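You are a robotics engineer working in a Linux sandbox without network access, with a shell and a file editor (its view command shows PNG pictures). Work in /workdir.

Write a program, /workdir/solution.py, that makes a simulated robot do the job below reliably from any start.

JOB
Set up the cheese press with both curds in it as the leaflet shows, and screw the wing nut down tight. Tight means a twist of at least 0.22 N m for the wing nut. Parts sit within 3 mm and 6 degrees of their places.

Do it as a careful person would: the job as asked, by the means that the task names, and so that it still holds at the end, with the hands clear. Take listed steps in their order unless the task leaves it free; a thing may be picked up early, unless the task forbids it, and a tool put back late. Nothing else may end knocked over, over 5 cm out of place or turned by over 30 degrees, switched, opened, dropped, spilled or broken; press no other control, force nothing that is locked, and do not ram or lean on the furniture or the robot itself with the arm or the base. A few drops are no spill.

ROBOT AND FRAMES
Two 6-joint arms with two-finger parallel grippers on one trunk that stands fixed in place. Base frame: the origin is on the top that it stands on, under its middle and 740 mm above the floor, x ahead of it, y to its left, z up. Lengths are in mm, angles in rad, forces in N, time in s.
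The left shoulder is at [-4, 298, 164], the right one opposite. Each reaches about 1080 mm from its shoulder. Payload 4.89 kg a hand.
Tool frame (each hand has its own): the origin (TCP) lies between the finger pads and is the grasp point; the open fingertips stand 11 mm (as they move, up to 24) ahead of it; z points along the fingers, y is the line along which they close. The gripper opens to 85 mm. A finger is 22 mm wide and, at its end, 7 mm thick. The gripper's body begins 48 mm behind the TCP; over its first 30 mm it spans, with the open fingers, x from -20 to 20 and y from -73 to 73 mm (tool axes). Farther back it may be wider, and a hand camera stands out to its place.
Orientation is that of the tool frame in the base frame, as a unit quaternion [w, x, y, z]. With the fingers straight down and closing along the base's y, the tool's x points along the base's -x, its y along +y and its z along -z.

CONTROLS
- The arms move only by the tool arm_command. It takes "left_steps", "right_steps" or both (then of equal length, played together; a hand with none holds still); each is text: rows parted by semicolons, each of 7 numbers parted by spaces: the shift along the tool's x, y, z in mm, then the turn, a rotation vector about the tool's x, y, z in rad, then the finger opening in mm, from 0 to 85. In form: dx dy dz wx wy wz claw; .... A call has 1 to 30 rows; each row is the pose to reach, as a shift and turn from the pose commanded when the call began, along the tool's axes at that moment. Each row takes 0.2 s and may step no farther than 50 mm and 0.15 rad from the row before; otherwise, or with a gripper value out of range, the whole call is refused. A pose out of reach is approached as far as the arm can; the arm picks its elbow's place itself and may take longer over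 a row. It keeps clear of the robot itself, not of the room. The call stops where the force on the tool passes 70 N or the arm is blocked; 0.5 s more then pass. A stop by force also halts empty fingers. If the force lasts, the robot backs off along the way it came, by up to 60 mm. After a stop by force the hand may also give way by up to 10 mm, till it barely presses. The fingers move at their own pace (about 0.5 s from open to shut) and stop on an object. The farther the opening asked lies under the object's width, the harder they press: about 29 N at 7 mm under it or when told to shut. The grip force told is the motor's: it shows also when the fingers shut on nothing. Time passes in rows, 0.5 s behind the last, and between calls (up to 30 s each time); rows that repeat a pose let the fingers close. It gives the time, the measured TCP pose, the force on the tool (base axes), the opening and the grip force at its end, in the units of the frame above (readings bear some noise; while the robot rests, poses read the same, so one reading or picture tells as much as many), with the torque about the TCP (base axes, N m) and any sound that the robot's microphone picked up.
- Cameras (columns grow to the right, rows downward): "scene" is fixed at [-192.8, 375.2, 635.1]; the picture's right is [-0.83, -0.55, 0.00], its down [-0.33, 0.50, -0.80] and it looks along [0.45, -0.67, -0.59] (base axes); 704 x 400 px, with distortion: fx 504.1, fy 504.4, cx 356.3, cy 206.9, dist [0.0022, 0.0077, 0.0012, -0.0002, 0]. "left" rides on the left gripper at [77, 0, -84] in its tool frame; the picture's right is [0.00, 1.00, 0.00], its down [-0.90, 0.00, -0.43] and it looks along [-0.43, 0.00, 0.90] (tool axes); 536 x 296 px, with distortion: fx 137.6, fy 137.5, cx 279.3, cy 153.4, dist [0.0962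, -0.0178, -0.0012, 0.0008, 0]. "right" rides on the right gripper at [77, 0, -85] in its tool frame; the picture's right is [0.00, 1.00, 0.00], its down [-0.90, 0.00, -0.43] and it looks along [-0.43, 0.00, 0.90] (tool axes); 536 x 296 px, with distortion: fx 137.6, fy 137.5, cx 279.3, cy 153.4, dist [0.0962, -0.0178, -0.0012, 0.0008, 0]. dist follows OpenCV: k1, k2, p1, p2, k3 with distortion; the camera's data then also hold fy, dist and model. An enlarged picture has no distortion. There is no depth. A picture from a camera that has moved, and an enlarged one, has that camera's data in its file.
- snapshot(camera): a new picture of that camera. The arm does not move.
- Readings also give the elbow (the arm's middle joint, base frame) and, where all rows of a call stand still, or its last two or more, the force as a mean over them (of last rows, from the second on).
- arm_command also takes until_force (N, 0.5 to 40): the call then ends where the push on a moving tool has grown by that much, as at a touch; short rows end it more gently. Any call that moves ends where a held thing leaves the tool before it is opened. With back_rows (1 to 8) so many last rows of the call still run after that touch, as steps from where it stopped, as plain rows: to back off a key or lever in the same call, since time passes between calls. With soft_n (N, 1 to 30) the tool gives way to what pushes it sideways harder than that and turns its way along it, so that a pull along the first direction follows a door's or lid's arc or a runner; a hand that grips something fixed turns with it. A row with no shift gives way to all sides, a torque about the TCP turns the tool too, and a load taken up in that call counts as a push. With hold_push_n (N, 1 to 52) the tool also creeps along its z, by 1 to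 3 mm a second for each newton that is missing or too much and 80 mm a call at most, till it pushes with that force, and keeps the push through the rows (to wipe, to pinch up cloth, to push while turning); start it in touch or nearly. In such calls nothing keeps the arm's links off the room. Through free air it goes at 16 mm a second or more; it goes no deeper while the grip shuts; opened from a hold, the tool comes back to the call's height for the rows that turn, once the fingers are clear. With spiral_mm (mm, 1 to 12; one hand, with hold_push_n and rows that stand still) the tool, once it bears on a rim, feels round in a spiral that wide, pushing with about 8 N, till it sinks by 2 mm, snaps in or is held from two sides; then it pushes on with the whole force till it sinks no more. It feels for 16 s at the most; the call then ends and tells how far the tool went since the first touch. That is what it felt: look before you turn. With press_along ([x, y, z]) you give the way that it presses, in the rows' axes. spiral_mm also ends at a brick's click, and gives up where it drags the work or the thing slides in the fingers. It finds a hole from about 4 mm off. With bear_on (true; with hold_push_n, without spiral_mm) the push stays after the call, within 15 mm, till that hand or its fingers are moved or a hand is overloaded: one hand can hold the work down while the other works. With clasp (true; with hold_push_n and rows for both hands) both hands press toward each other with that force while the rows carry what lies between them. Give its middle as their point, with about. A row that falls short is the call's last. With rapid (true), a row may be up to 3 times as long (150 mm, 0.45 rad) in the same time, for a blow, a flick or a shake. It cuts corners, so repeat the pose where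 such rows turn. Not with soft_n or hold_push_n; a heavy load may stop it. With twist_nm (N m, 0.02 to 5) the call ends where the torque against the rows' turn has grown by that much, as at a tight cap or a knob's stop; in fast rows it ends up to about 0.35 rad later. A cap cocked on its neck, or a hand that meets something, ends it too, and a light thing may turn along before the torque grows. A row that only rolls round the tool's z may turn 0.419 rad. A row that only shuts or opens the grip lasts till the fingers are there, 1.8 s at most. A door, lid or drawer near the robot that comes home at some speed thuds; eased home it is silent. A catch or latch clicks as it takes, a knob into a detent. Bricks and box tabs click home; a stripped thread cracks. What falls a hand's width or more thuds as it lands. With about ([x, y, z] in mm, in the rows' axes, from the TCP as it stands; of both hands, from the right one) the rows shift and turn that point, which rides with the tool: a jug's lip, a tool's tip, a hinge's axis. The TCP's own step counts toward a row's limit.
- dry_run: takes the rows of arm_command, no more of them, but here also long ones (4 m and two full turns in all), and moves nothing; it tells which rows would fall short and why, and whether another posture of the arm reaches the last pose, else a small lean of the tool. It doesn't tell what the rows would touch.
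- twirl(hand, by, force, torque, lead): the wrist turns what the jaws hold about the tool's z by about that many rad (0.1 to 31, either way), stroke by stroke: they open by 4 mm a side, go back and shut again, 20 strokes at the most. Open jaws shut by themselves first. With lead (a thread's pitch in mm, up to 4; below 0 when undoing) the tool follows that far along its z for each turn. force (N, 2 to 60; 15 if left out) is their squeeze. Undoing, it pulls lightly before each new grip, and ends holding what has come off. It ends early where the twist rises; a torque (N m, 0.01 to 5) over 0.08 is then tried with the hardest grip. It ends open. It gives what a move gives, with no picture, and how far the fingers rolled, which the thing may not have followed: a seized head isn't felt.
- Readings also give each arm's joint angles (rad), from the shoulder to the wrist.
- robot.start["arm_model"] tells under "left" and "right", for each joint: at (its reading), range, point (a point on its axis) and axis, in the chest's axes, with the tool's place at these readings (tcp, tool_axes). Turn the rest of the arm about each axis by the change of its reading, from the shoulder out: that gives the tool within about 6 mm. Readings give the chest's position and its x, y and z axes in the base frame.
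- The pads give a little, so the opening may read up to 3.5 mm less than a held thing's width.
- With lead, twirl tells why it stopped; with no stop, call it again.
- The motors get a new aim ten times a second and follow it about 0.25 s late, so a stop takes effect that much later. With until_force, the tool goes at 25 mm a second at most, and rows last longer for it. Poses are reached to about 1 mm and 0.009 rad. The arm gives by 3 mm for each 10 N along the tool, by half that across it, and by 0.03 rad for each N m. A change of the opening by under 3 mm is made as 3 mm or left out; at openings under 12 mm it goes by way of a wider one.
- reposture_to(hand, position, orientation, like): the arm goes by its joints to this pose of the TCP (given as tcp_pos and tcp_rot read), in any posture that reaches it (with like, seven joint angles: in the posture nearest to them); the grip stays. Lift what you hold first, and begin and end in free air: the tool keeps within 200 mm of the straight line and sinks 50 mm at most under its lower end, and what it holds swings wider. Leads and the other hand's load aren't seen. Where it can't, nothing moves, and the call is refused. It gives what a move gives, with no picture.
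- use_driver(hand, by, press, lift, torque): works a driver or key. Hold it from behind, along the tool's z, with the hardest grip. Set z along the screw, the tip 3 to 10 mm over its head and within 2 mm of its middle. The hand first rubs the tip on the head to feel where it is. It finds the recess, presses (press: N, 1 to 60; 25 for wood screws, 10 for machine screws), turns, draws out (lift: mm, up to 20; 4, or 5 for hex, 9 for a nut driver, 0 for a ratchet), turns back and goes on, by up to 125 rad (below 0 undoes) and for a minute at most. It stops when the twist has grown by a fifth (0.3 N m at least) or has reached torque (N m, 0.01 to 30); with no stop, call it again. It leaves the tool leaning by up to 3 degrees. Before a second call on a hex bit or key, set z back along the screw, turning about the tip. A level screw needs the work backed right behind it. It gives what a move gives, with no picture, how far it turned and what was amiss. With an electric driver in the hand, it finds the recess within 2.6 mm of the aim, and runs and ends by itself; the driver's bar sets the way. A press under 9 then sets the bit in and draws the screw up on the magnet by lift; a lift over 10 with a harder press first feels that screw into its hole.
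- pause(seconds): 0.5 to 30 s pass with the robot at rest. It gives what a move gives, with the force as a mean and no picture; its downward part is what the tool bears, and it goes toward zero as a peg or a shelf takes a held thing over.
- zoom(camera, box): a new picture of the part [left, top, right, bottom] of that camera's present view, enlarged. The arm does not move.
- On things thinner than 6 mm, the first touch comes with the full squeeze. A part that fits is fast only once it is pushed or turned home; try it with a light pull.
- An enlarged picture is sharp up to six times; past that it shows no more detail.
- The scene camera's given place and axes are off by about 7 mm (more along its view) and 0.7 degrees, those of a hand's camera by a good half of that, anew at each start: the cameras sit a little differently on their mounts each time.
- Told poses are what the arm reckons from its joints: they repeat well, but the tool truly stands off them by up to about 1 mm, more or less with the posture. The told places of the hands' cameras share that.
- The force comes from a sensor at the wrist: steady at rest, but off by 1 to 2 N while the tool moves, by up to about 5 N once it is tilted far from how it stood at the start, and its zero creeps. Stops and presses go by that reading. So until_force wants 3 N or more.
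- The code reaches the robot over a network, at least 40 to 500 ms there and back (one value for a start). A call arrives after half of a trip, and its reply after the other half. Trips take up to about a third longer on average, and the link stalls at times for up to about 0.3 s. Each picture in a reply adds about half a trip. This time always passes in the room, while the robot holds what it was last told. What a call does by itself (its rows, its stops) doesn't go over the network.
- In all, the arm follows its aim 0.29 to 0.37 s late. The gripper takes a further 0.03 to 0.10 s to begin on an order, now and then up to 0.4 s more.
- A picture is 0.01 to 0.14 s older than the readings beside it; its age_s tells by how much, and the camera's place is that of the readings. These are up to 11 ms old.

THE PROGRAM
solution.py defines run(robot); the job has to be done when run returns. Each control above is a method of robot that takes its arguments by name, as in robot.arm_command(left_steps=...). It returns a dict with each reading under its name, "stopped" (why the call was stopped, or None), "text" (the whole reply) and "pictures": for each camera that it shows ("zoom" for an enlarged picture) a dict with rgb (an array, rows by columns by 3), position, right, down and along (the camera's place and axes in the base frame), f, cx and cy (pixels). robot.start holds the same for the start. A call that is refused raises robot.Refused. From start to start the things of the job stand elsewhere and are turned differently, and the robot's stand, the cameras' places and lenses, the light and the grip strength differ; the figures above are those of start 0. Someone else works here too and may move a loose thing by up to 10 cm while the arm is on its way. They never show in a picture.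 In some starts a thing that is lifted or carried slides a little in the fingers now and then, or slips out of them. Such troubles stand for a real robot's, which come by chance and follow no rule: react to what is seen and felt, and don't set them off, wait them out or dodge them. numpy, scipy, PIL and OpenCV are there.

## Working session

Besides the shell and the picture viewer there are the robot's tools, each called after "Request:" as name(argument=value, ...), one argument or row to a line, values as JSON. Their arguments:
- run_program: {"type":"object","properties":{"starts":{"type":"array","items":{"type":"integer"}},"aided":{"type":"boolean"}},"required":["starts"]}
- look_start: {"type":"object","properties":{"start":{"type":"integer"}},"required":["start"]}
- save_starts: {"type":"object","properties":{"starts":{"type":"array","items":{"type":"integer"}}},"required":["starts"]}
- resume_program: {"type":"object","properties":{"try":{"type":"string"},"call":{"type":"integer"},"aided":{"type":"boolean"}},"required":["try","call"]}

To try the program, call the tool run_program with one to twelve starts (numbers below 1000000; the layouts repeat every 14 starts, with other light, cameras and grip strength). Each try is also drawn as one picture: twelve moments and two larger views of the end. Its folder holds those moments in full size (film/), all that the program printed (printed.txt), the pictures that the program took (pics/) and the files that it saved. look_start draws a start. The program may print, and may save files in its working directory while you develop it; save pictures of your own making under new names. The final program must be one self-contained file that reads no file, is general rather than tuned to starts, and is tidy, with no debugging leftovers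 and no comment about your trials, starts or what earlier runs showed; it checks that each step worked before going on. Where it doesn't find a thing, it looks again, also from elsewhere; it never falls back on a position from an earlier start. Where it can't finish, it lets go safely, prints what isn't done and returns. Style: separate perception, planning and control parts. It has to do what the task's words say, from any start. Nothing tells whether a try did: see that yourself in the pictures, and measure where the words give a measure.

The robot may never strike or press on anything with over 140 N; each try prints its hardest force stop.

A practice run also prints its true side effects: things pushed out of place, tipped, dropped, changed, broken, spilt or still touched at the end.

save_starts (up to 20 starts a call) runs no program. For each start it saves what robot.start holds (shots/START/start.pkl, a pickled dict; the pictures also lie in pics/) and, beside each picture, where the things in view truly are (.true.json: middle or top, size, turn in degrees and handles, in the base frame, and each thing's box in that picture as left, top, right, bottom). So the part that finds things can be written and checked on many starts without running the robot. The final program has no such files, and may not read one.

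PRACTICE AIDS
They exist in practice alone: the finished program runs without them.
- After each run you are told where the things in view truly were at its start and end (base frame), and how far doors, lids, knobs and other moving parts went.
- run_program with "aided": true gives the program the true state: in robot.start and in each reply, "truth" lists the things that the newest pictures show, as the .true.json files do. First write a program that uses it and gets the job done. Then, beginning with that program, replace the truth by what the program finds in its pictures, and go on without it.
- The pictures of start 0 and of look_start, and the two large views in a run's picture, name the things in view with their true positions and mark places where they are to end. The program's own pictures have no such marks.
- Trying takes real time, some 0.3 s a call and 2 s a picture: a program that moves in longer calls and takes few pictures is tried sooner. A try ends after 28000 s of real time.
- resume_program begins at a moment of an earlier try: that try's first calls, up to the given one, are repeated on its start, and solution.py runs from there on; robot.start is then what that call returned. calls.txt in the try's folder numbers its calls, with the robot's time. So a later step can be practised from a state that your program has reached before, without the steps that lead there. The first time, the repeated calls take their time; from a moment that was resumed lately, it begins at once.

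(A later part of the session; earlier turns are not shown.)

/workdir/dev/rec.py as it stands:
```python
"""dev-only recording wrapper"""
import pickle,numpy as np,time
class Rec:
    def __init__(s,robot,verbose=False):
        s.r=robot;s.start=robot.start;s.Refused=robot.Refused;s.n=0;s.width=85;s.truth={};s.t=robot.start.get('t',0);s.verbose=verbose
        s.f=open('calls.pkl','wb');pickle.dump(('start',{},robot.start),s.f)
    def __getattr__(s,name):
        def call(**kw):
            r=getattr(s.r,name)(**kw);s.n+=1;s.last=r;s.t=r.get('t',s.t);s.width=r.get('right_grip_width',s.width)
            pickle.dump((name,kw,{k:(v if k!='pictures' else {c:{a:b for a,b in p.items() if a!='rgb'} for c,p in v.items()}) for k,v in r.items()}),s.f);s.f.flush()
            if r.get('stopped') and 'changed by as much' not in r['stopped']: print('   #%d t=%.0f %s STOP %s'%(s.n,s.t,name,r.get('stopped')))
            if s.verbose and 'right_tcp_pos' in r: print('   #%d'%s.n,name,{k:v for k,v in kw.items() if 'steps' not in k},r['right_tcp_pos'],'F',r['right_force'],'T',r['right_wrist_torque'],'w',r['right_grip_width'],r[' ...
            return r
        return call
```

```bash
cd /workdir; sed -n 1,330p src/s4_job.py
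```

```text
# ======================================================================================
# THE JOB
# ======================================================================================

PAN_TOP = BOARD_TOP + PAN_FLOOR
CURD_TOP = PAN_TOP + MOULD_FLOOR + CURD.height
BAR_TOP = CURD_TOP + FOLLOWER_SHOULDER + BAR.height
WASHER_TOP = BAR_TOP + SPRING.height + WASHER.height
THREAD_START = ROD_TOP - 6   # the nut slips on this far before the thread takes it
SIDES = (SEAT_OFFSET, -SEAT_OFFSET)
LEAFLET = [
    Seat(PAN, 0, BOARD_TOP, ROD_TOP),
    *(Seat(MOULD, side, PAN_TOP, BOARD_TOP + 10) for side in SIDES),
    *(Seat(CURD, side, PAN_TOP + MOULD_FLOOR, PAN_TOP + MOULD.height) for side in SIDES),
    *(Seat(FOLLOWER, side, CURD_TOP, PAN_TOP + MOULD.height) for side in SIDES),
    Seat(BAR, 0, BAR_TOP - BAR.height, ROD_TOP),
    Seat(SPRING, 0, BAR_TOP, ROD_TOP),
    Seat(WASHER, 0, BAR_TOP + SPRING.height, ROD_TOP),
    Seat(NUT, 0, THREAD_START, ROD_TOP),
]
LEEWAY = {MOULD: 0.7, CURD: 0.5, FOLLOWER: 0.0}   # how far a part may go in off the middle of its guide
# How far off the middle each part still finds its hole.
PLAY = {PAN: 1.3, MOULD: 1.5, CURD: 2.5, FOLLOWER: 1.0, BAR: 1.3, SPRING: 2.2, WASHER: 1.1, NUT: 0.9}
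# Twists in N m: more than a free nut takes, what the job asks, more than the spring resists, and what is applied.
RUNNING_TWIST, TIGHT, STIFF_TWIST, AIMED_TWIST = 0.1, 0.22, 0.37, 0.48
BEARING = 12.0   # N: the push that keeps the press from turning along
ATTEMPTS = 6     # for each step

OVERHEAD = 380.0   # the hand clears all that stands on the table at this height
# Where the hand looks from: distance and bearing from the arm's foot, and its heading.
SURVEY = [(330, -60, -150), (330, -25, -120), (480, -15, -90), (580, -10, -30), (640, 0, -80), (660, 18, -20),
          (720, 42, 0), (620, 50, 0), (560, 68, 0), (480, 48, -30), (330, 70, -20), (330, 40, -50),
          (330, 10, -80), (480, 15, -30)]
SECOND_SURVEY = [(420, 0, 40), (420, 35, 100), (600, 30, 90), (640, 65, 40), (520, 80, 60), (360, 60, 30),
                 (330, 20, -20), (330, -15, -60), (420, -35, -50), (330, -80, -110)]
# How it looks at the rod's tip: heading from the outward direction, tilt, and a shift along the tool's x.
CLOSE_LOOKS = [(-140, 0, 0), (-90, 0.4, 0), (-90, -0.5, 0), (0, 0, -70), (60, 0, 0), (90, -0.4, -40)]


def last_seat(shape):
    return [seat for seat in LEAFLET if seat.shape is shape][-1]


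def seats_before(shape):
    return LEAFLET[:LEAFLET.index(last_seat(shape))]


class Missing(Trouble):
    """A part is not where it was seen before."""

    def __init__(self, part):
        super().__init__(f"the {part.shape.name} is not where it was")


class Workshop:
    """The robot at the table, with what it knows about the things on it."""

    def __init__(self, robot):
        self.robot = robot
        self.hand, self.arm, self.mount = Hand(robot, "right"), Arm(robot.start, "right"), Mount()
        self.fixtures, self.clutter = MAST, np.zeros((0, 3))
        self.press, self.props, self.loose, self.built = None, [], [], {}
        self.load, self.hold = None, None   # the held part, with its pose in the tool frame, and how it is held
        self.depth_error = 0.0
        self.overview, self.table = [], None   # the last survey's views, and the table's colour

    # ---- getting about and looking ----

    @property
    def parts(self):
        return [self.press, *self.built.values(), *self.props, *self.loose] if self.press else []

    @property
    def opening(self):
        return max(self.hand.opening, self.hand.width)

    @property
    def rod_end(self):
        return Part(ROD_END, self.press.pose @ shift(z=ROD_TOP))

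    def space(self, *without, ahead=(), lenience=0.0):
        """The room among the things, without some parts. The seats ahead count as amply filled."""
        low = self.clutter[:, 2] < LOW
        clouds = [part.cloud for part in self.parts if part not in without]
        clouds += [apply(self.press.pose, 1.1 * apply(seat.home(np.eye(4)), seat.shape.cloud)) for seat in ahead]
        return Space(self.arm, self.fixtures, np.vstack([self.clutter[~low], *clouds]), self.clutter[low], lenience)

    def screens(self, target):
        return [part.screen for part in self.parts if part is not target and flat_gap(part.pose, target.pose) < 200
                and not (target.shape is ROD_END and part is self.press)]

    def travel(self, *goals):
        """Go to the first of the goals to which there is a way."""
        for goal in goals:
            legs = self.space().route(self.hand.aim, goal, self.opening, self.load)
            if legs:
                return self.hand.move(*legs)
            log("no route", self.hand.aim[:3, 3], goal[:3, 3])
        raise Trouble("there is no free way for the arm")

    def look(self, part=None, margin=8.0):
        """A view of the part, or of all that lies ahead of the fingers."""
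        points = None
        if part:
            low, high = part.shape.solid.bounds
            points = apply(part.pose, list(itertools.product(*zip(low - margin, high + margin))))
        picture = self.hand.picture(points)
        screens = [(gripper(round(self.hand.width))[2], self.hand.pose)]
        centres, radii = beads(np.vstack([self.fixtures, self.arm.capsules(self.hand.joints)[:5]]))
        if self.load:
            screens.append((self.load.shape.solid, self.hand.pose @ self.load.pose))
        if part:
            eye = np.array(picture["position"])
            nearer = length(centres - eye) - radii < length(part.middle - eye)
            centres, radii = centres[nearer], radii[nearer]
        elif self.load:
            cloud = apply(self.hand.pose, self.load.cloud[::5])
            centres, radii = np.vstack([centres, cloud]), np.r_[radii, np.full(len(cloud), 8.0)]
        return View(picture, self.mount, screens, (centres, radii))

    def clear_the_view(self):
        """Raise both hands and turn the left arm out of the way."""
        hand, arm = Hand(self.robot, "left"), Arm(self.robot.start, "left")
        for each in (self.hand, hand):
            each.move([shift(z=max(OVERHEAD - each.aim[2, 3], 0)) @ each.aim])
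        hand.move(arm.sweep(hand.aim, tool_down([500, 820, OVERHEAD + 120], 0.5)))
        self.fixtures = np.vstack([MAST, arm.capsules(hand.joints) + [0, 0, 0, 0, 0, 0, ARM_BERTH]])

    def survey(self, stations):
        views = []
        for distance, bearing, heading in stations:
            position = apply(placed(self.arm.foot * [1, 1, 0], np.radians(bearing)), [distance, 0, OVERHEAD])
            station = tool_down(position, np.radians(heading))
            if self.hand.aim[2, 3] < OVERHEAD - 5:
                self.travel(station)
            else:
                self.hand.move(self.arm.sweep(self.hand.aim, station))
            views.append(self.look())
        return views

    def take_stock(self):
        """Find the press and all parts that are still to go on it, from more places if one is missing."""
        self.overview = []
        for stations in (SURVEY, SECOND_SURVEY):
            self.overview += self.survey(stations)
            if self.table is None:
                self.table = table_colour(self.overview)
                Scan(self.overview, self.table).calibrate()
            missing = self.sort_out(Scan(self.overview, self.table))
            if not missing:
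                return
        if PRESS in missing:
            raise Trouble("the press base was not found")

    def sort_out(self, scan):
        """Take over what the scan shows. Returns the shapes that it doesn't show."""
        pose = scan.find_press(self.press and self.press.pose, self.built.values())
        if pose is None:
            return [PRESS]
        self.press = self.press or Part(PRESS, pose)
        self.move_press(pose @ inverse(self.press.pose))
        self.props, self.loose, missing = [], [], []
        for shape in (SLATE, PEG_BLOCK):
            self.props += scan.find(shape, 1, self.parts)
        seats = [seat for seat in LEAFLET if seat not in self.built]
        held = collections.Counter([self.load.shape] if self.load else [])
        for shape, count in (collections.Counter(seat.shape for seat in seats) - held).items():
            next_up = shape is seats[0].shape and not self.load
            found = scan.find(shape, count, self.parts, [seats[0].home(pose)] if next_up else [])
            self.loose += found
            missing += [shape] * (count - len(found))
        self.clutter = scan.clutter(self.parts, np.vstack([self.fixtures, self.arm.capsules(self.hand.joints)[:1]]))
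        log("stock", [(p.shape.name, p.middle.round().tolist(), round(np.degrees(lean_of(p.pose)))) for p in self.parts], missing)
        return missing

    def calibrate_camera(self):
        """Look at the rod's tip from all round, and find from that and the survey how the camera sits."""
        tip, close = self.rod_end, []
        outward = np.arctan2(*(tip.middle - self.arm.foot)[1::-1])
        for heading, tilt, aside in CLOSE_LOOKS:
            tool = tool_down(tip.pose[:3, 3], outward + np.radians(heading), tilt) @ shift(aside, 0, -60)
            if np.isfinite(self.space().discomfort([tool], self.opening)):
                self.travel(tool)
                close.append(self.look(tip, 15))
                self.refit(self.rod_end, close[-1:], 2.5)
        large = [part for part in self.parts if part.shape in (PRESS, PAN, MOULD) and abs(part.pose[2, 3]) < 3]
        sightings = [(part, self.overview, on_table(part.shape)) for part in large]
        quality = calibrate(self.mount, [*sightings, (tip, close, on_table(ROD_END))])
        log("mount", self.mount.error[:3, 3], rotation_of(self.mount.error) * 1000, quality, len(close), tip.pose[:3, 3], self.press.pose[:3, 3])

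    def refit(self, part, views, reach, tilt=0.0):
        """Fit a part to the views, letting it be off by about reach mm."""
        lying = abs(part.pose[2, 2]) < 0.9
        spin = 0.2 if part.shape is NUT or lying else reach / part.shape.radius * bool(part.shape.period)
        slack = [reach, reach, min(reach, 1.5), tilt, tilt, spin]
        turns = (0, 0.4, -0.4, 0.8) if part.shape is NUT else (0,)   # the nut lags behind the fingers that turn it
        guesses = [spun(part, angle) for angle in turns]
        pose, quality = best_fit(part.shape, guesses, views, slack, screens=self.screens(part))
        log("refit", part.shape.name, len(views), (pose - part.pose)[:3, 3], np.degrees(wrapped(yaw_of(pose) - yaw_of(part.pose))), np.degrees(lean_of(pose)), quality, show=(views, part.shape, pose, self.screens(part)))
        if quality < FOUND:
            raise Missing(part)
        part.pose, part.match = pose, quality

    def inspect(self, part, tool, through=False, tilt=0.0, margin=8.0):
        """Measure a part from two places near the tool pose. Returns the views."""
        views = []
        for pose in vantages(self.space(), tool, self.opening, self.load, part, self.screens(part), through):
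            self.travel(pose, tool)
            views.append(self.look(part, margin))
        self.refit(part, views, 2.5, tilt)
        return views

    def check_load(self, unmoved=False):
        """Measure how the held part lies between the fingers.

        A single picture misjudges the depth a little. It shows by how much while the part is still unmoved.
        """
        load, self.load = self.load, None
        view, tool = self.look(Part(load.shape, self.hand.pose @ load.pose), 10), self.hand.pose
        sight = unit(load.middle - CAMERA[:3, 3])
        expected = tool @ shift(*sight * self.depth_error * (not unmoved)) @ load.pose
        frame = tool @ shift(z=finger_reach(self.hand.width) - 6)
        sag = 0.03 if load.shape is PAN else 0.006
        shape = CURD.squeezed(self.hand.width) if load.shape is CURD else load.shape
        pose, quality = fit(shape, expected, [view], [1.0, 0.5, 1.0, sag, 0.03, 0.006], frame)
        loose = [3.5, 0.5, 3.5, sag, 0.12, 0.006]
        slid, better = fit(shape, expected, [view], loose, frame)
        if better > quality + 0.05:
            pose, quality = slid, better
        if quality < max(0.5, 0.85 * load.match):
            view = self.look(Part(load.shape, expected), 10 + load.shape.radius * 0.7)
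            changes = [np.r_[0, 0, 3, Y * angle] for angle in np.arange(-0.8, 0.9, 0.2)]
            changes += [np.r_[X * way, 0, 0, 0] for way in np.arange(-shape.radius, shape.radius, 9)]
            far, better = best_fit(shape, [nudged(expected, frame, c) for c in changes], [view], loose, frame)
            if better > quality + 0.12:
                pose, quality = far, better
        log("slid" if separation(pose, expected) > 6 else "held", (inverse(tool) @ (pose - expected))[:3, 3], np.degrees(rotation_of(inverse(expected) @ pose)), quality)
        found = Part(load.shape, inverse(tool) @ pose if quality > 0.25 else inverse(tool) @ expected)
        if unmoved and (length(found.middle - load.middle) > 7 or quality < 0.5 * load.match):
            raise Missing(load)
        if quality < 0.45 and not self.hand.firm:
            raise Slipped(f"the {shape.name} is not between the fingers")
        if unmoved:
            self.depth_error = (found.middle - load.middle) @ sight
        self.load = Part(load.shape, shift(*-sight * self.depth_error) @ found.pose, quality)
        log("load", load.shape.name, self.load.middle - load.middle, np.degrees(rotation_of(inverse(load.pose) @ self.load.pose)), self.depth_error, quality, better, show=([view], shape, tool @ self.load.pose, []))

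    # ---- taking and setting down ----

    def take(self, part, seat):
        """Pick a loose part up. Returns whether it can be seated as it is held."""
        grasp, direct = choose_grasp(self.space(part), part, seat, self.press.pose)
        if grasp is None:
            raise Trouble(f"the hand can't get at the {part.shape.name}")
        log("grasp", part.shape.name, grasp.hold, np.degrees(PI - lean_of(grasp.tool)), grasp.cost, direct)
        part.pose = grasp.part
        self.hand.opening = grasp.hold.opening
        leaning = abs(part.pose[2, 2]) < 0.9995
        self.inspect(part, backed(part.pose @ grasp.tool, STANDOFF), True, 0.05 * leaning)
        tool = above_table(part) @ grasp.tool
        self.hand.move([backed(tool, STANDOFF - 10)], step=15.0)
        try:
            self.pick_up(part, grasp.hold, tool)
        except Trouble:
            log("no grip", (self.hand.pose - tool)[:3, 3], self.hand.width, self.hand.squeeze)
            self.load = None
            self.hand.release(grasp.hold.opening)
            self.hand.move([backed(self.hand.aim, STANDOFF)])
            raise
        self.loose.remove(part)
        return direct

    def reach_in(self, tool):
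        """Feel the open fingers on to the tool pose. True if nothing was in their way."""
        return not self.hand.feel(tool, 20) or separation(self.hand.pose, tool) < 2.5

    def pick_up(self, part, hold, tool):
        """Close the fingers on a part at the tool pose, lift it a little and see that it came along."""
        close = self.hand.cradle if part.shape is CURD else self.hand.grip
        if not (self.reach_in(tool) and close(hold.width)):
            raise Missing(part)
        self.load, self.hold = replace(part, pose=inverse(self.hand.pose) @ part.pose), hold
        self.check_load(unmoved=True)
        self.hand.move([shift(z=16) @ tool], step=8.0)
        self.check_load()
        if apply(self.hand.pose, self.load.middle)[2] < part.middle[2] + 6:
            raise Slipped(f"the {part.shape.name} did not come along")

    def let_go(self):
        """Open the fingers and draw back."""
        shape, self.load = self.load.shape, None
        if shape is CURD:   # it slides straight down between fingers that only just open
            for opening in self.hand.opening + np.array([3.2, 6.4]):
                self.hand.release(opening)
        self.hand.release(min(self.hold.opening, self.hold.width + 12))
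        self.hand.move([shift(z=30) @ self.hand.aim], step=10.0)

    def set_aside(self):
        """Put the held part on the table. Returns it."""
        shape, grip = self.load.shape, inverse(self.load.pose)
        space = self.space(ahead=seats_before(shape))
        spot = free_spot(space, Part(shape, self.hand.pose @ self.load.pose), self.hold, grip, self.press.pose)
        if spot is None:
            raise Trouble(f"there is no room to set the {shape.name} down")
        log("aside", spot[:3, 3])
        self.travel(shift(z=10) @ spot @ grip)
        self.check_load()
        grip = inverse(self.load.pose)
        self.hand.move([shift(z=6) @ spot @ grip], step=15.0)
        self.hand.feel(shift(z=-5.5) @ spot @ grip, 6, 3)
        self.let_go()
        self.loose.append(settled(shape, spot))
        return self.loose[-1]

    def make_way(self, wanted):
        """Stand aside each part that keeps the hand from the wanted one, or that the growing press would shut in."""
        for part in [part for part in self.loose if part is not wanted]:
            hinders = (flat_gap(part.pose, wanted.pose) < 200 and not can_take(self.space(wanted), wanted)
                       and can_take(self.space(wanted, part), wanted))
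            shut_in = (flat_gap(part.pose, self.press.pose) < 220
                       and not can_take(self.space(part, ahead=seats_before(part.shape)), part))
            if (hinders or shut_in) and can_take(self.space(part), part):
                log("aside", part.shape.name, hinders, shut_in)
                self.take(part, last_seat(part.shape))
                self.set_aside()

    # ---- seating ----
```

```bash
cd /workdir; sed -n 331,630p src/s4_job.py
```

```text
    def move_press(self, change):
        for part in (self.press, *self.built.values()):
            part.pose = change @ part.pose

    def align_press(self, views):
        """Correct the base's pose by the same views in which a part on it was measured."""
        pose, _ = fit(PRESS, self.press.pose, views, [1, 1, 1, 0, 0, 0.005], screens=self.screens(self.press))
        self.press.pose = placed([*pose[:2, 3], self.press.pose[2, 3]], yaw_of(pose))

    def guide(self, seat):
        """The part that gives a seat beside the rod its place."""
        shape = PAN if seat.shape is MOULD else MOULD
        return next(part for s, part in self.built.items() if s.shape is shape and s.offset in (0, seat.offset))

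    def home(self, seat):
        """A part's place on the press, or as near to that as its guide leaves room for."""
        home = seat.home(self.press.pose)
        if not seat.offset:
            return home
        centre = apply(self.guide(seat).pose, X * seat.offset * (seat.shape is MOULD))[:2]
        stray = home[:2, 3] - centre
        x, y = centre + unit(stray) * min(length(stray), LEEWAY[seat.shape])
        return placed([x, y, seat.level], yaw_of(self.press.pose))

    def sight(self, seat, tool):
        """Measure the seat from near the tool pose."""
        if seat.offset:
            views = self.inspect(self.guide(seat), tool)
            if seat.shape is MOULD:
                self.align_press(views)
            return
        tip = self.rod_end
        self.inspect(tip, tool)
        self.move_press(shift(*(tip.pose - self.rod_end.pose)[:2, 3]))
        if seat.shape in (PAN, BAR):
            before = self.press.pose
            self.refit(self.press, [self.look(self.press)], 1.0)
            turned, self.press.pose = yaw_of(inverse(before) @ self.press.pose), before
            self.move_press(before @ turn(Z * turned) @ inverse(before))

    def line_up(self, seat):
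        """Bring the held part to just above its seat. Returns the pose in which it is to go home."""
        shape, rise, grip = seat.shape, seat.entry - seat.level, inverse(self.load.pose)
        planned, space = self.home(seat), self.space(lenience=2.5)
        if shape is NUT:
            target, _ = way_to_screw(space, [planned @ turn(Z * k * PI / 8) for k in range(16)], grip)
        else:
            _, target = way_to_set(space, shape, planned, seat.entry, self.hold, grip)
        if target is None:
            self.set_aside()
            raise Trouble(f"the hand has no room to seat the {shape.name}")
        self.sight(seat, shift(z=rise + 14) @ target @ grip)
        target = self.home(seat) @ inverse(planned) @ target
        self.travel(shift(z=rise + 12) @ target @ grip)
        self.check_load()
        if length(rotation_of(self.load.pose @ grip)) > 0.14:
            self.set_aside()
            raise Trouble(f"the {shape.name} turned in the fingers")
        return target

    def slide_down(self, goal):
        """Slide the held part down the rod to the tool pose goal, giving way to the side where it rubs.

        Returns by how much it gave way, or None if it stuck.
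        """
        idle, way = self.hand.force, np.zeros(3)
        for _ in range(10):
            if not self.hand.feel(shift(*way) @ goal, 25):
                return way
            push = (self.hand.force - idle) * [1, 1, 0]
            way = (self.hand.aim - goal)[:3, 3] * [1, 1, 0] + 0.5 * unit(push) * (length(push) > 0.6)
            log("rubs", (self.hand.pose - goal)[:3, 3], push, way)
            if length(way) > 4:
                break
            self.hand.move([shift(*way[:2], (self.hand.aim - goal)[2, 3] + 1) @ goal], step=4.0)
        return None

    def lower(self, seat, target):
        """Feel the held part down from just above its seat. Returns how far short of the target it stays."""
        shape, rise, grip = seat.shape, seat.entry - seat.level, inverse(self.load.pose)
        home = release_pose(shape, target, grip, seat.entry, self.hold.width)
        caught = rise > 10 and self.hand.feel(shift(z=rise - 7) @ target @ grip, 5)
        if not caught and rise > 25 and not seat.offset:
            way = self.slide_down(shift(z=12) @ home)
            caught, home = (True, home) if way is None else (False, shift(*way) @ home)
        if not caught:
            deepest = shift(z=0 if shape in (CURD, FOLLOWER) else -3) @ home
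            for force in (3, 6) if shape in (NUT, MOULD) else (3,):   # a chamfer centres these under a firmer push
                if (self.hand.pose - home)[2, 3] > 1:
                    self.hand.feel(deepest, 5, force)
        log("lowered", caught, (self.hand.pose - home)[:3, 3], self.hand.force)
        return (self.hand.pose - home)[2, 3]

    def put(self, seat):
        """Bring the held part home. Where it catches, feel round for the hole, then measure anew. Returns it."""
        shape, rise = seat.shape, seat.entry - seat.level
        for rings in (1, 2, 2):
            planned = self.line_up(seat)
            for aside in feelers(PLAY[shape], rings):
                target = shift(*aside) @ planned
                above = shift(z=rise + 4) @ target @ inverse(self.load.pose)
                self.hand.move([above], step=15.0)
                short = self.lower(seat, target)
                if short < (1 if shape is NUT else 3):
                    self.let_go()
                    self.loose.append(Part(shape, target))
                    return self.loose[-1]
                self.hand.move([above], step=8.0)
                if short < rise - 8:   # it was not the rim that held it up
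                    break
            self.hand.move([shift(z=10) @ above], step=8.0)
            self.check_load()
        self.set_aside()
        raise Trouble(f"the {shape.name} did not go home")

    def lookout(self, part):
        """A tool pose over a part of the press."""
        if flat_gap(self.hand.aim, part.pose) < 100 and self.hand.aim[2, 3] < ROD_TOP + 100:
            return shift(z=max(part.middle[2] + 45 - self.hand.aim[2, 3], 0)) @ self.hand.aim
        return tool_down([*part.middle[:2], ROD_TOP + 70], np.arctan2(*(part.middle - self.arm.foot)[1::-1]))

    def confirm(self, seat, part):
        """Look at a part from two sides, and count it as built in if it is home. True if it is."""
        self.inspect(part, self.lookout(part), tilt=min(1.5 / part.shape.radius, 0.04))
        home = self.home(seat)
        log("confirm", (part.middle - Part(part.shape, home).middle), is_home(part.shape, part.pose, home))
        if is_home(part.shape, part.pose, home):
            self.loose.remove(part)
            yaw = yaw_of(home) + wrapped(yaw_of(part.pose) - yaw_of(home), PI)
            self.built[seat] = Part(part.shape, placed([*part.middle[:2], seat.level], yaw))
        return seat in self.built

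    def fetch(self, part, seat):
        """Take a loose part so that it can be seated, if need be by way of a better place."""
        self.make_way(part)
        for _ in range(3):
            if self.take(part, seat):
                return
            part = self.set_aside()
        raise Trouble(f"the hand can't take the {part.shape.name} the right way")

    def fit_part(self, seat):
        """One step of the leaflet."""
        if self.load and self.load.shape is not seat.shape:
            self.set_aside()
        if not self.load:
            home = self.home(seat)
            parts = sorted((p for p in self.loose if p.shape is seat.shape), key=lambda p: flat_gap(p.pose, home))
            if not parts:
                raise Trouble(f"the {seat.shape.name} was not found")
            if flat_gap(parts[0].pose, home) < 15 and self.confirm(seat, parts[0]):
                return
            self.fetch(parts[0], seat)
        if not self.confirm(seat, self.put(seat)):
            raise Trouble(f"the {seat.shape.name} is not home")

    def nudge(self, seat, slide):
        """Grip a seat's mould where it stands, and slide it with its curd."""
        mould, curd = self.guide(seat), self.built[seat]
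        standing = Part(MOULD, placed([*mould.pose[:2, 3], PAN_TOP]))
        grasp = next(ways_to_take(self.space(mould, curd, lenience=2.5), standing), None)
        if grasp is None:
            return
        tool, self.hand.opening = grasp.part @ grasp.tool, grasp.hold.opening
        self.travel(backed(tool, STANDOFF - 10))
        if self.reach_in(tool) and self.hand.grip(grasp.hold.width):
            self.hand.play([slide @ self.hand.aim] * 3)
            mould.pose, curd.pose = slide @ mould.pose, slide @ curd.pose
        self.hand.release(min(grasp.hold.opening, grasp.hold.width + 12))
        self.hand.move([shift(z=30) @ self.hand.aim], step=10.0)

    def centre(self, seat):
        """A curd may lie against its mould's wall: shift the mould till both are well within their places."""
        mould, curd = self.guide(seat), self.built[seat]
        for nudges in range(4):
            views = self.inspect(curd, self.lookout(curd), margin=40)
            self.refit(mould, views, 1.0)
            self.align_press(views)
            strays = np.array([part.middle - seat.home(self.press.pose)[:3, 3] for part in (mould, curd)]) * [1, 1, 0]
            log("centre", seat.offset, *strays)
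            if nudges == 3 or (length(strays) < [1.4, 1.9]).all():
                return
            self.nudge(seat, shift(*-0.6 * strays[0] - 0.4 * strays[1]))

    # ---- screwing ----

    def stroke(self, nut, sweep, before):
        """Grip the nut and turn it by sweep, or until it is tight; the more it resists, the smaller the steps.

        before is the most twist that it has taken so far. Returns the most that it has taken now, and
        whether that is enough: either the aimed twist, or a stiff one over so long a way that the press may be turning.
        """
        hand, start, angle, sink, stiff_way = self.hand, self.hand.aim, 0.0, 0.0, 0.0
        idle_twist, idle_push = hand.torque[2], hand.force[2]
        if not hand.grip(HOLDS[NUT][0].width):
            log("regrip failed", hand.width, hand.squeeze)
            hand.release(WING_ROOM)
            raise Missing(nut)
        if before < RUNNING_TWIST:
            rows = [screwed(start, nut.pose, a) for a in np.arange(PI / 24, sweep + 0.01, PI / 24)]
            hand.play([*rows, rows[-1]], twist_nm=RUNNING_TWIST)
            angle = length(rotation_of(inverse(start) @ hand.aim))
        most = max(before, hand.torque[2] - idle_twist)
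        log("stroke", np.degrees(sweep), np.degrees(angle), most, hand.pose[2, 3], hand.force, hand.width, truth=("press base", "wing nut"))
        while angle < sweep - 0.02 and most < AIMED_TWIST and stiff_way < 0.35:
            step = 0.02 if most > 0.33 else 0.04
            angle += step
            if most > TIGHT:
                sink = np.clip(sink + np.clip(0.15 * (BEARING + idle_push - hand.force[2]), -1.2, 1.2), 0, 6)
            hand.play([shift(z=-sink) @ screwed(start, nut.pose, angle)] * 2)
            twist = hand.torque[2] - idle_twist
            most, stiff_way = max(most, twist), stiff_way + step * (twist > STIFF_TWIST)
            log("step", np.degrees(angle), twist, sink, hand.pose[2, 3], hand.force, hand.width, truth=("press base", "wing nut"))
        if most > TIGHT:
            hand.play([screwed(start, nut.pose, angle - 0.05)] * 2)
        hand.release(WING_ROOM)
        nut.pose = screwed(nut.pose, nut.pose, angle)
        return most, most >= AIMED_TWIST or stiff_way >= 0.35

    def plan_stroke(self, nut):
        """The tool pose at which the next stroke begins, and how far it can turn."""
        grip = HOLDS[NUT][0].tool(0)
        pose, sweep = way_to_screw(self.space(nut, lenience=2.5), NUT.guises(nut.pose), grip)
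        if pose is None:
            raise Trouble("the hand has no room to turn the wing nut")
        return pose @ grip, sweep

    def tighten(self):
        """Screw the nut down, stroke by stroke, until it bears on the washer and takes the twist."""
        nut, self.hand.opening = self.built[LEAFLET[-1]], WING_ROOM
        self.inspect(nut, backed(self.plan_stroke(nut)[0], STANDOFF), True)
        tool, sweep = self.plan_stroke(nut)
        self.travel(backed(tool, STANDOFF))
        if not self.reach_in(tool):
            raise Missing(nut)
        twist = RUNNING_TWIST if nut.pose[2, 3] < WASHER_TOP + 2 else 0.0
        for _ in range(40):
            twist, tight = self.stroke(nut, sweep, twist if nut.pose[2, 3] < WASHER_TOP + 3 else 0.0)
            if tight:
                break
            self.refit(nut, [self.look(nut)], 0.4)
            tool, sweep = self.plan_stroke(nut)
            self.hand.move(self.arm.sweep(self.hand.aim, tool))
        self.hand.move([shift(z=40) @ self.hand.aim], step=10.0)
        self.inspect(nut, self.lookout(nut))
        log("tight", twist, nut.pose[:3, 3])
        if not tight or nut.pose[2, 3] > WASHER_TOP + 1.5:
            raise Trouble("the wing nut is not down tight")

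    # ---- getting over troubles ----

    def recover(self):
        """Get clear, see what the hand holds, and look over the table again."""
        if not self.hand.holding:
            self.load = None
        if self.hand.aim[2, 3] < OVERHEAD - 30:
            self.hand.move([shift(z=25) @ self.hand.aim], step=8.0)
        self.take_stock()

    def persist(self, step, *arguments):
        """Do a step; when it goes wrong, look at how things stand now and try again."""
        for attempt in range(ATTEMPTS):
            try:
                if attempt or not self.press:
                    self.recover()
                return step(*arguments)
            except Trouble as trouble:
                print(f"Trouble: {trouble}.")
                log("trouble")
        raise Trouble("too many attempts went wrong")

    def stand_down(self):
        """Put down what is held and raise the hand."""
        with contextlib.suppress(Trouble):
            if self.load and self.hand.holding:
                self.set_aside()
        with contextlib.suppress(Trouble):
            self.hand.move([shift(z=max(ROD_TOP + 130 - self.hand.aim[2, 3], 0)) @ self.hand.aim], step=20.0)


def run(robot):
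    workshop = Workshop(robot)
    try:
        workshop.clear_the_view()
        workshop.persist(workshop.calibrate_camera)
        for seat in LEAFLET:
            workshop.persist(workshop.fit_part, seat)
            if seat.shape is CURD:
                workshop.persist(workshop.centre, seat)
            log("built", seat.shape.name)
        workshop.persist(workshop.tighten)
        print("The press is set up and the wing nut is tight.")
    except (Trouble, robot.Refused) as trouble:
        left = [f"putting the {seat.shape.name} on" for seat in LEAFLET if seat not in workshop.built]
        print(f"Stopped: {trouble}. Not done: {', '.join([*left, 'tightening the wing nut'])}.")
    workshop.stand_down()
```

```bash
cd /workdir; ls runs/031_start72 | grep -v pkl | tail -60 | tr '\n' ' '; echo; ls runs/031_start72/*state*; grep -n "find wing\|stock\|grasp wing\|no grip\|refit wing\|trouble" runs/031_start72/log.txt | cut -c1-330 | tail -40; cat dev/drv.py
```

```text
v123_refit_curd.jpg v127_load_curd.jpg v129_load_curd.jpg v133_refit_mould.jpg v135_load_curd.jpg v146_refit_curd.jpg v150_refit_curd.jpg v150_refit_mould.jpg v160_refit_curd.jpg v160_refit_mould.jpg v164_refit_curd.jpg v198_refit_curd.jpg v202_load_curd.jpg v204_load_curd.jpg v209_refit_mould.jpg v212_load_curd.jpg v223_refit_curd.jpg v227_refit_curd.jpg v227_refit_mould.jpg v237_refit_curd.jpg v237_refit_mould.jpg v241_refit_follower.jpg v245_load_follower.jpg v247_load_follower.jpg v251_refit_mould.jpg v253_load_follower.jpg v262_refit_follower.jpg v267_refit_follower.jpg v272_load_follower.jpg v274_load_follower.jpg v279_refit_mould.jpg v281_load_follower.jpg v290_refit_follower.jpg v294_refit_crossbar.jpg v298_load_crossbar.jpg v300_load_crossbar.jpg v304_refit_rod.jpg v305_refit_base.jpg v307_load_crossbar.jpg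 v317_refit_crossbar.jpg v321_refit_spring.jpg v325_load_spring.jpg v327_load_spring.jpg v331_refit_rod.jpg v333_load_spring.jpg v343_refit_spring.jpg v347_refit_washer.jpg v351_load_washer.jpg v353_load_washer.jpg v357_refit_rod.jpg v359_load_washer.jpg v368_refit_washer.jpg v372_refit_nut.jpg v376_load_nut.jpg v378_load_nut.jpg v413_refit_nut.jpg v451_refit_nut.jpg v489_refit_nut.jpg v527_refit_nut.jpg v565_refit_nut.jpg 
runs/031_start72/state_031_stock.pkl
runs/031_start72/state_043_mount.pkl
runs/031_start72/state_070_built.pkl
runs/031_start72/state_094_built.pkl
runs/031_start72/state_119_built.pkl
runs/031_start72/state_160_built.pkl
runs/031_start72/state_164_trouble.pkl
runs/031_start72/state_194_stock.pkl
runs/031_start72/state_237_built.pkl
runs/031_start72/state_262_built.pkl
runs/031_start72/state_290_built.pkl
runs/031_start72/state_317_built.pkl
runs/031_start72/state_343_built.pkl
runs/031_start72/state_368_built.pkl
runs/031_start72/state_379_trouble.pkl
runs/031_start72/state_409_stock.pkl
runs/031_start72/state_418_trouble.pkl
runs/031_start72/state_447_stock.pkl
runs/031_start72/state_456_trouble.pkl
runs/031_start72/state_485_stock.pkl
runs/031_start72/state_494_trouble.pkl
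runs/031_start72/state_523_stock.pkl
runs/031_start72/state_532_trouble.pkl
runs/031_start72/state_561_stock.pkl
runs/031_start72/state_570_trouble.pkl
11:[#31] find wing nut 0.53@[227, -263, 11]
12:[#31] stock [('press base', [387.0, -188.0, 90.0], 0), ('slate', [398.0, -6.0, 4.0], 0), ('peg block', [418.0, -358.0, 5.0], 0), ('whey pan', [127.0, -205.0, 8.0], 0), ('cheese mould', [139.0, 100.0, 31.0], 0), ('cheese mould', [250.0, 36.0, 31.0], 0), ('curd', [508.0, 94.0, 21.0], 0), ('curd', [360.0, 91.0, 21.0], 0), ('foll
87:[#164] trouble
97:[#194] find wing nut 0.55@[227, -263, 11]
98:[#194] stock [('press base', [387.0, -188.0, 90.0], 0), ('whey pan', [387.0, -188.0, 32.0], 0), ('cheese mould', [400.0, -138.0, 59.0], 0), ('cheese mould', [373.0, -239.0, 59.0], 0), ('curd', [400.0, -136.0, 52.0], 0), ('slate', [398.0, -6.0, 4.0], 0), ('peg block', [418.0, -357.0, 5.0], 0), ('curd', [598.0, 67.0, 21.0], 0),
191:[#368] grasp wing nut Hold(width=18, opening=36, point=(0, 0, 9), bite=2, cost=1, heading=0.0) 14.32 2.43 False
192:[#372] refit wing nut 2 [ 0.35  0.34 -0.66] -0.27 0.00 0.73
198:[#379] trouble
203:[#409] find wing nut 0.40@[253, -256, 8] 0.21@[249, -255, 14] 0.19@[258, -258, 9] 0.07@[383, -187, 187]
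204:[#409] stock [('press base', [387.0, -188.0, 90.0], 0), ('whey pan', [386.0, -187.0, 32.0], 0), ('cheese mould', [400.0, -137.0, 59.0], 0), ('cheese mould', [372.0, -238.0, 59.0], 0), ('curd', [400.0, -136.0, 52.0], 0), ('curd', [373.0, -239.0, 52.0], 0), ('follower', [400.0, -137.0, 100.0], 0), ('follower', [373.0, -238.0, 
206:[#409] grasp wing nut Hold(width=43.2, opening=58, point=(0, 0, 11.5), bite=0, cost=5, heading=1.5707963267948966) 114.59 9.86 False
207:[#413] refit wing nut 2 [ 0.28 -1.17  0.46] 3.92 122.92 0.70
208:[#416] no grip [0.36 0.97 0.48] 35.60 0.10
209:[#418] trouble
214:[#447] find wing nut 0.42@[246, -259, 9] 0.06@[382, -187, 188]
215:[#447] stock [('press base', [387.0, -188.0, 90.0], 0), ('whey pan', [386.0, -187.0, 32.0], 0), ('cheese mould', [400.0, -138.0, 59.0], 0), ('cheese mould', [372.0, -238.0, 59.0], 0), ('curd', [400.0, -136.0, 52.0], 0), ('curd', [374.0, -239.0, 52.0], 0), ('follower', [400.0, -137.0, 100.0], 0), ('follower', [373.0, -238.0, 
217:[#447] grasp wing nut Hold(width=43.2, opening=58, point=(0, 0, 11.5), bite=0, cost=5, heading=1.2707963267948965) 68.75 8.87 False
218:[#451] refit wing nut 2 [ 1.18 -0.41 -1.66] -0.46 90.82 0.64
219:[#454] no grip [ 0.12  0.12 -0.19] 35.60 0.10
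220:[#456] trouble
225:[#485] find wing nut 0.43@[239, -260, 10] 0.06@[382, -187, 188]
226:[#485] stock [('press base', [387.0, -188.0, 90.0], 0), ('whey pan', [387.0, -188.0, 32.0], 0), ('cheese mould', [400.0, -138.0, 58.0], 0), ('cheese mould', [372.0, -238.0, 58.0], 0), ('curd', [400.0, -136.0, 52.0], 0), ('curd', [374.0, -239.0, 52.0], 0), ('follower', [400.0, -137.0, 100.0], 0), ('follower', [373.0, -238.0, 
228:[#485] grasp wing nut Hold(width=43.2, opening=58, point=(0, 0, 11.5), bite=0, cost=5, heading=1.2707963267948965) 68.75 8.79 False
229:[#489] refit wing nut 2 [ 1.12 -0.45 -1.51] -0.49 91.44 0.65
230:[#492] no grip [-0.1  -0.07  0.41] 35.10 0.00
231:[#494] trouble
236:[#523] find wing nut 0.41@[233, -263, 9] 0.06@[382, -187, 187]
237:[#523] stock [('press base', [386.0, -188.0, 90.0], 0), ('whey pan', [386.0, -188.0, 32.0], 0), ('cheese mould', [400.0, -138.0, 58.0], 0), ('cheese mould', [372.0, -238.0, 59.0], 0), ('curd', [400.0, -136.0, 52.0], 0), ('curd', [373.0, -239.0, 52.0], 0), ('follower', [400.0, -137.0, 100.0], 0), ('follower', [372.0, -238.0, 
239:[#523] grasp wing nut Hold(width=43.2, opening=58, point=(0, 0, 11.5), bite=0, cost=5, heading=1.2707963267948965) 68.75 8.80 False
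240:[#527] refit wing nut 2 [ 1.18 -0.71 -1.78] 0.30 91.09 0.64
241:[#530] no grip [0.29 0.45 0.05] 35.60 0.40
242:[#532] trouble
247:[#561] find wing nut 0.42@[228, -266, 9] 0.07@[383, -187, 187]
248:[#561] stock [('press base', [387.0, -188.0, 90.0], 0), ('whey pan', [387.0, -188.0, 32.0], 0), ('cheese mould', [400.0, -138.0, 58.0], 0), ('cheese mould', [372.0, -238.0, 58.0], 0), ('curd', [400.0, -136.0, 52.0], 0), ('curd', [374.0, -239.0, 52.0], 0), ('follower', [400.0, -137.0, 100.0], 0), ('follower', [373.0, -238.0, 
250:[#561] grasp wing nut Hold(width=43.2, opening=58, point=(0, 0, 11.5), bite=0, cost=5, heading=1.2707963267948965) 68.75 8.86 False
251:[#565] refit wing nut 2 [ 1.1  -0.36 -2.31] 0.17 91.60 0.64
252:[#568] no grip [-0.04 -0.15  0.03] 35.60 0.40
253:[#570] trouble
"""dev driver: logging, overlays, checkpoints"""
import sys; sys.path.insert(0,'/workdir/dev')
import sol, pickle, os, time, traceback
from viz import *
from rec import Rec
LOG=[sys.stdout];R=[None];T0=time.time()
SH={s.name:s for s in(PRESS,PAN,MOULD,CURD,FOLLOWER,BAR,SPRING,WASHER,NUT,SLATE,PEG_BLOCK)}
def fmt(a):
    if isinstance(a,(float,np.floating)): return '%.2f'%a
    if isinstance(a,list) and a and isinstance(a[0],tuple) and isinstance(a[0][-1],Part): return ' '.join('%.2f@%s'%(m,p.middle.round().astype(int).tolist()) for m,p in sorted(a,key=lambda e:-e[0])[:4])
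    return str(a)
def pic(v): return dict(rgb=v.rgb,position=v.told[:3,3],right=v.told[:3,0],down=v.told[:3,1],along=v.told[:3,2],f=v.focal,cx=v.centre[0]+.5,cy=v.centre[1]+.5)
def log(*a,show=None,truth=(),checkpoint=None,show_all=False):
    extra=[(t['centre'][2],t['yaw']) for t in R[0].last.get('truth') or [] if t['name'] in truth] if truth else []
    print('[#%d]'%R[0].n,*map(fmt,a),*extra,flush=True,file=LOG[0])
    if a[0] in('trouble','tight','aside','slid','no grip','no route'): print('[#%d]'%R[0].n,*map(fmt,a))
    if show:
        views,shape,pose,screens=show
        name='v%03d_%s_%s'%(R[0].n,a[0],shape.name.split()[-1])
        pickle.dump((a[0],shape.name,pose,views[0].mount.error,[(pic(v),[p for _,p in v.screens],R[0].width) for v in views]),open(name+'.pkl','wb'))
        cv2.imwrite(name+'.jpg',np.hstack([cv2.resize(overlay(v,[(shape,pose)],screens),(1072,588)) for v in views[-3:]]))
    if a[0] in('stock','built','trouble','mount'): save(R[1],a[0])
sol.log=log
def save(w,tag):
    P=lambda L:[(p.shape.name,p.pose) for p in L]
    st=dict(mount=w.mount.error,fixtures=w.fixtures,clutter=w.clutter,press=w.press and w.press.pose,loose=P(w.loose),props=P(w.props),table=w.table,hold=w.hold,depth=w.depth_error,
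        built=[(LEAFLET.index(s),p.pose) for s,p in w.built.items()],load=w.load and (w.load.shape.name,w.load.pose),aim=w.hand.aim,opening=w.hand.opening,holding=w.hand.holding,start=R[0].start0)
    if tag=='stock': st['overview']=[(pic(v),v.screens[0][1],v.open) for v in w.overview]
    pickle.dump(st,open('state_%03d_%s.pkl'%(R[0].n,tag),'wb')); print('   t=%.0f real=%.0f'%(R[0].t,time.time()-T0),file=LOG[0])
def restore(robot,f):
    st=pickle.load(open(f,'rb'));now=robot.start;robot.start=robot.start0=st['start']
    w=Workshop(robot);R[1:]=[w]
    if 'right_tcp_pos' not in now: now=robot.pause(seconds=.5)
    w.hand.note(now);w.hand.aim=st['aim'];w.mount.error=st['mount'];w.fixtures=st['fixtures'];w.clutter=st['clutter'];w.press=st['press'] is not None and Part(PRESS,st['press']) or None
    w.loose=[Part(SH[n],p) for n,p in st['loose']];w.props=[Part(SH[n],p) for n,p in st['props']];w.built={LEAFLET[k]:Part(LEAFLET[k].shape,p) for k,p in st['built']}
    w.load=st['load'] and Part(SH[st['load'][0]],st['load'][1]);w.hand.opening=st['opening'];w.hand.holding=st['holding'];w.hand.firm=st['holding'] and st['load'][0]!='curd';w.table=st['table'];w.hold=st['hold'];w.depth_error=st.get('depth',0)
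    for p,tool,op in st.get('overview',[]): w.overview.append(View(p,w.mount));w.overview[-1].open=op
    return w
def whole(robot):
    LOG[0]=open('log.txt','w')
    R[0]=Rec(robot);R[0].start0=robot.start;init=Workshop.__init__
    def hook(self,r): init(self,r);R[1:]=[self]
    Workshop.__init__=hook
    sol.run(R[0])
def resume(robot,f,recover=False,steps=99):
    LOG[0]=open('log.txt','w')
    R[0]=Rec(robot);R[0].n=int(f.split('state_')[1][:3]);w=restore(R[0],f)
    if recover: w.recover()
    for seat in [s for s in LEAFLET if s not in w.built][:steps]: 
        w.persist(w.fit_part,seat)
        if seat.shape is CURD: w.persist(w.centre,seat)
        log('built',seat.shape.name)
    if len(w.built)==len(LEAFLET): w.persist(w.tighten)
    w.stand_down()
class Fake:
    def __init__(s,st): s.start=st;s.n=0;s.t=0;s.width=85
def offline(f):
    R[0]=Fake(pickle.load(open(f,'rb'))['start']);return restore(R[0],f)
```

```bash
cd /workdir; cat dev/stress.py; cat dev/mk.py; cat dev/mont.py
```

```text
"""practice only: lay parts on their sides (or the washer on the table) before their step"""
from drv import *
import drv
def lay(w,seat,rs):
    shape=seat.shape;part=min((p for p in w.loose if p.shape is shape),key=lambda p:flat_gap(p.pose,w.press.pose));space=w.space(part)
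    if shape is WASHER:
        w.take(part,seat);w.set_aside();return
    tilts=list(rs.permutation([.65,-.65]))+[.8,-.8,.45,-.45]
    grasp=next((g for g in ways_to_take(space,part,tilts) if shape is not NUT or abs(g.hold.heading-PI/2)<.01),None)
    if grasp is None: log('aside','harness: no tilted grasp');return
    keep=sol.choose_grasp,sol.ways_to_rest,sol.is_handy
    def ways(part,grip):
        for angle in (1.45,1.3,1.15):
            lean=min([turn(s*grip[:3,1]*angle) for s in(-1,1)],key=lambda l:(l@grip)[2,2]);t=Part(shape,turn(Z*rs.uniform(0,2*PI))@lean)
            yield shift(*-t.middle[:2],-t.underside)@t.pose,2*PI
    try:
        sol.choose_grasp=lambda *a:(grasp,False);w.take(part,seat)
        sol.ways_to_rest,sol.is_handy=ways,lambda *a:True;w.set_aside()
    finally: sol.choose_grasp,sol.ways_to_rest,sol.is_handy=keep
def stress(robot,shapes,seed):
    rs=np.random.default_rng(seed);todo=list(shapes);orig=Workshop.fit_part
    def fit_part(w,seat):
        if seat.shape in todo and not w.load and any(p.shape is seat.shape for p in w.loose):
            todo.remove(seat.shape);log('aside','HARNESS lays',seat.shape.name);lay(w,seat,rs);w.recover()
        return orig(w,seat)
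    Workshop.fit_part=fit_part;whole(robot)
import sys,glob,re
src=''.join(open(f).read() for f in sorted(glob.glob('/workdir/src/s*.py')))
open('/workdir/dev/sol.py','w').write(src)
clean=''.join(l for l in src.splitlines(True) if not re.match(r'\s*log\(',l))
compile(clean,'x','exec');open('/workdir/dev/final.py','w').write(clean)
import sys,cv2,numpy as np
out=sys.argv[1]; nc=int(sys.argv[2]); ims=[cv2.imread(f) for f in sys.argv[3:]]
H=max(i.shape[0] for i in ims);W=max(i.shape[1] for i in ims)
nr=-(-len(ims)//nc); M=np.zeros((nr*H,nc*W,3),np.uint8)
for k,i in enumerate(ims): M[k//nc*H:k//nc*H+i.shape[0],k%nc*W:k%nc*W+i.shape[1]]=i
if M.shape[1]>1700: M=cv2.resize(M,None,fx=1700/M.shape[1],fy=1700/M.shape[1],interpolation=cv2.INTER_AREA)
cv2.imwrite('/workdir/dev/'+out+'.png',M)
```

```bash
cd /workdir/runs/031_start72; python3 ../../dev/mont.py a 1 v413_refit_nut.jpg v451_refit_nut.jpg v565_refit_nut.jpg; ls pics | wc -l; ls pics | tail -5
```

```text
450
610_zoom.png
613_zoom.json
613_zoom.png
615_zoom.json
615_zoom.png
```

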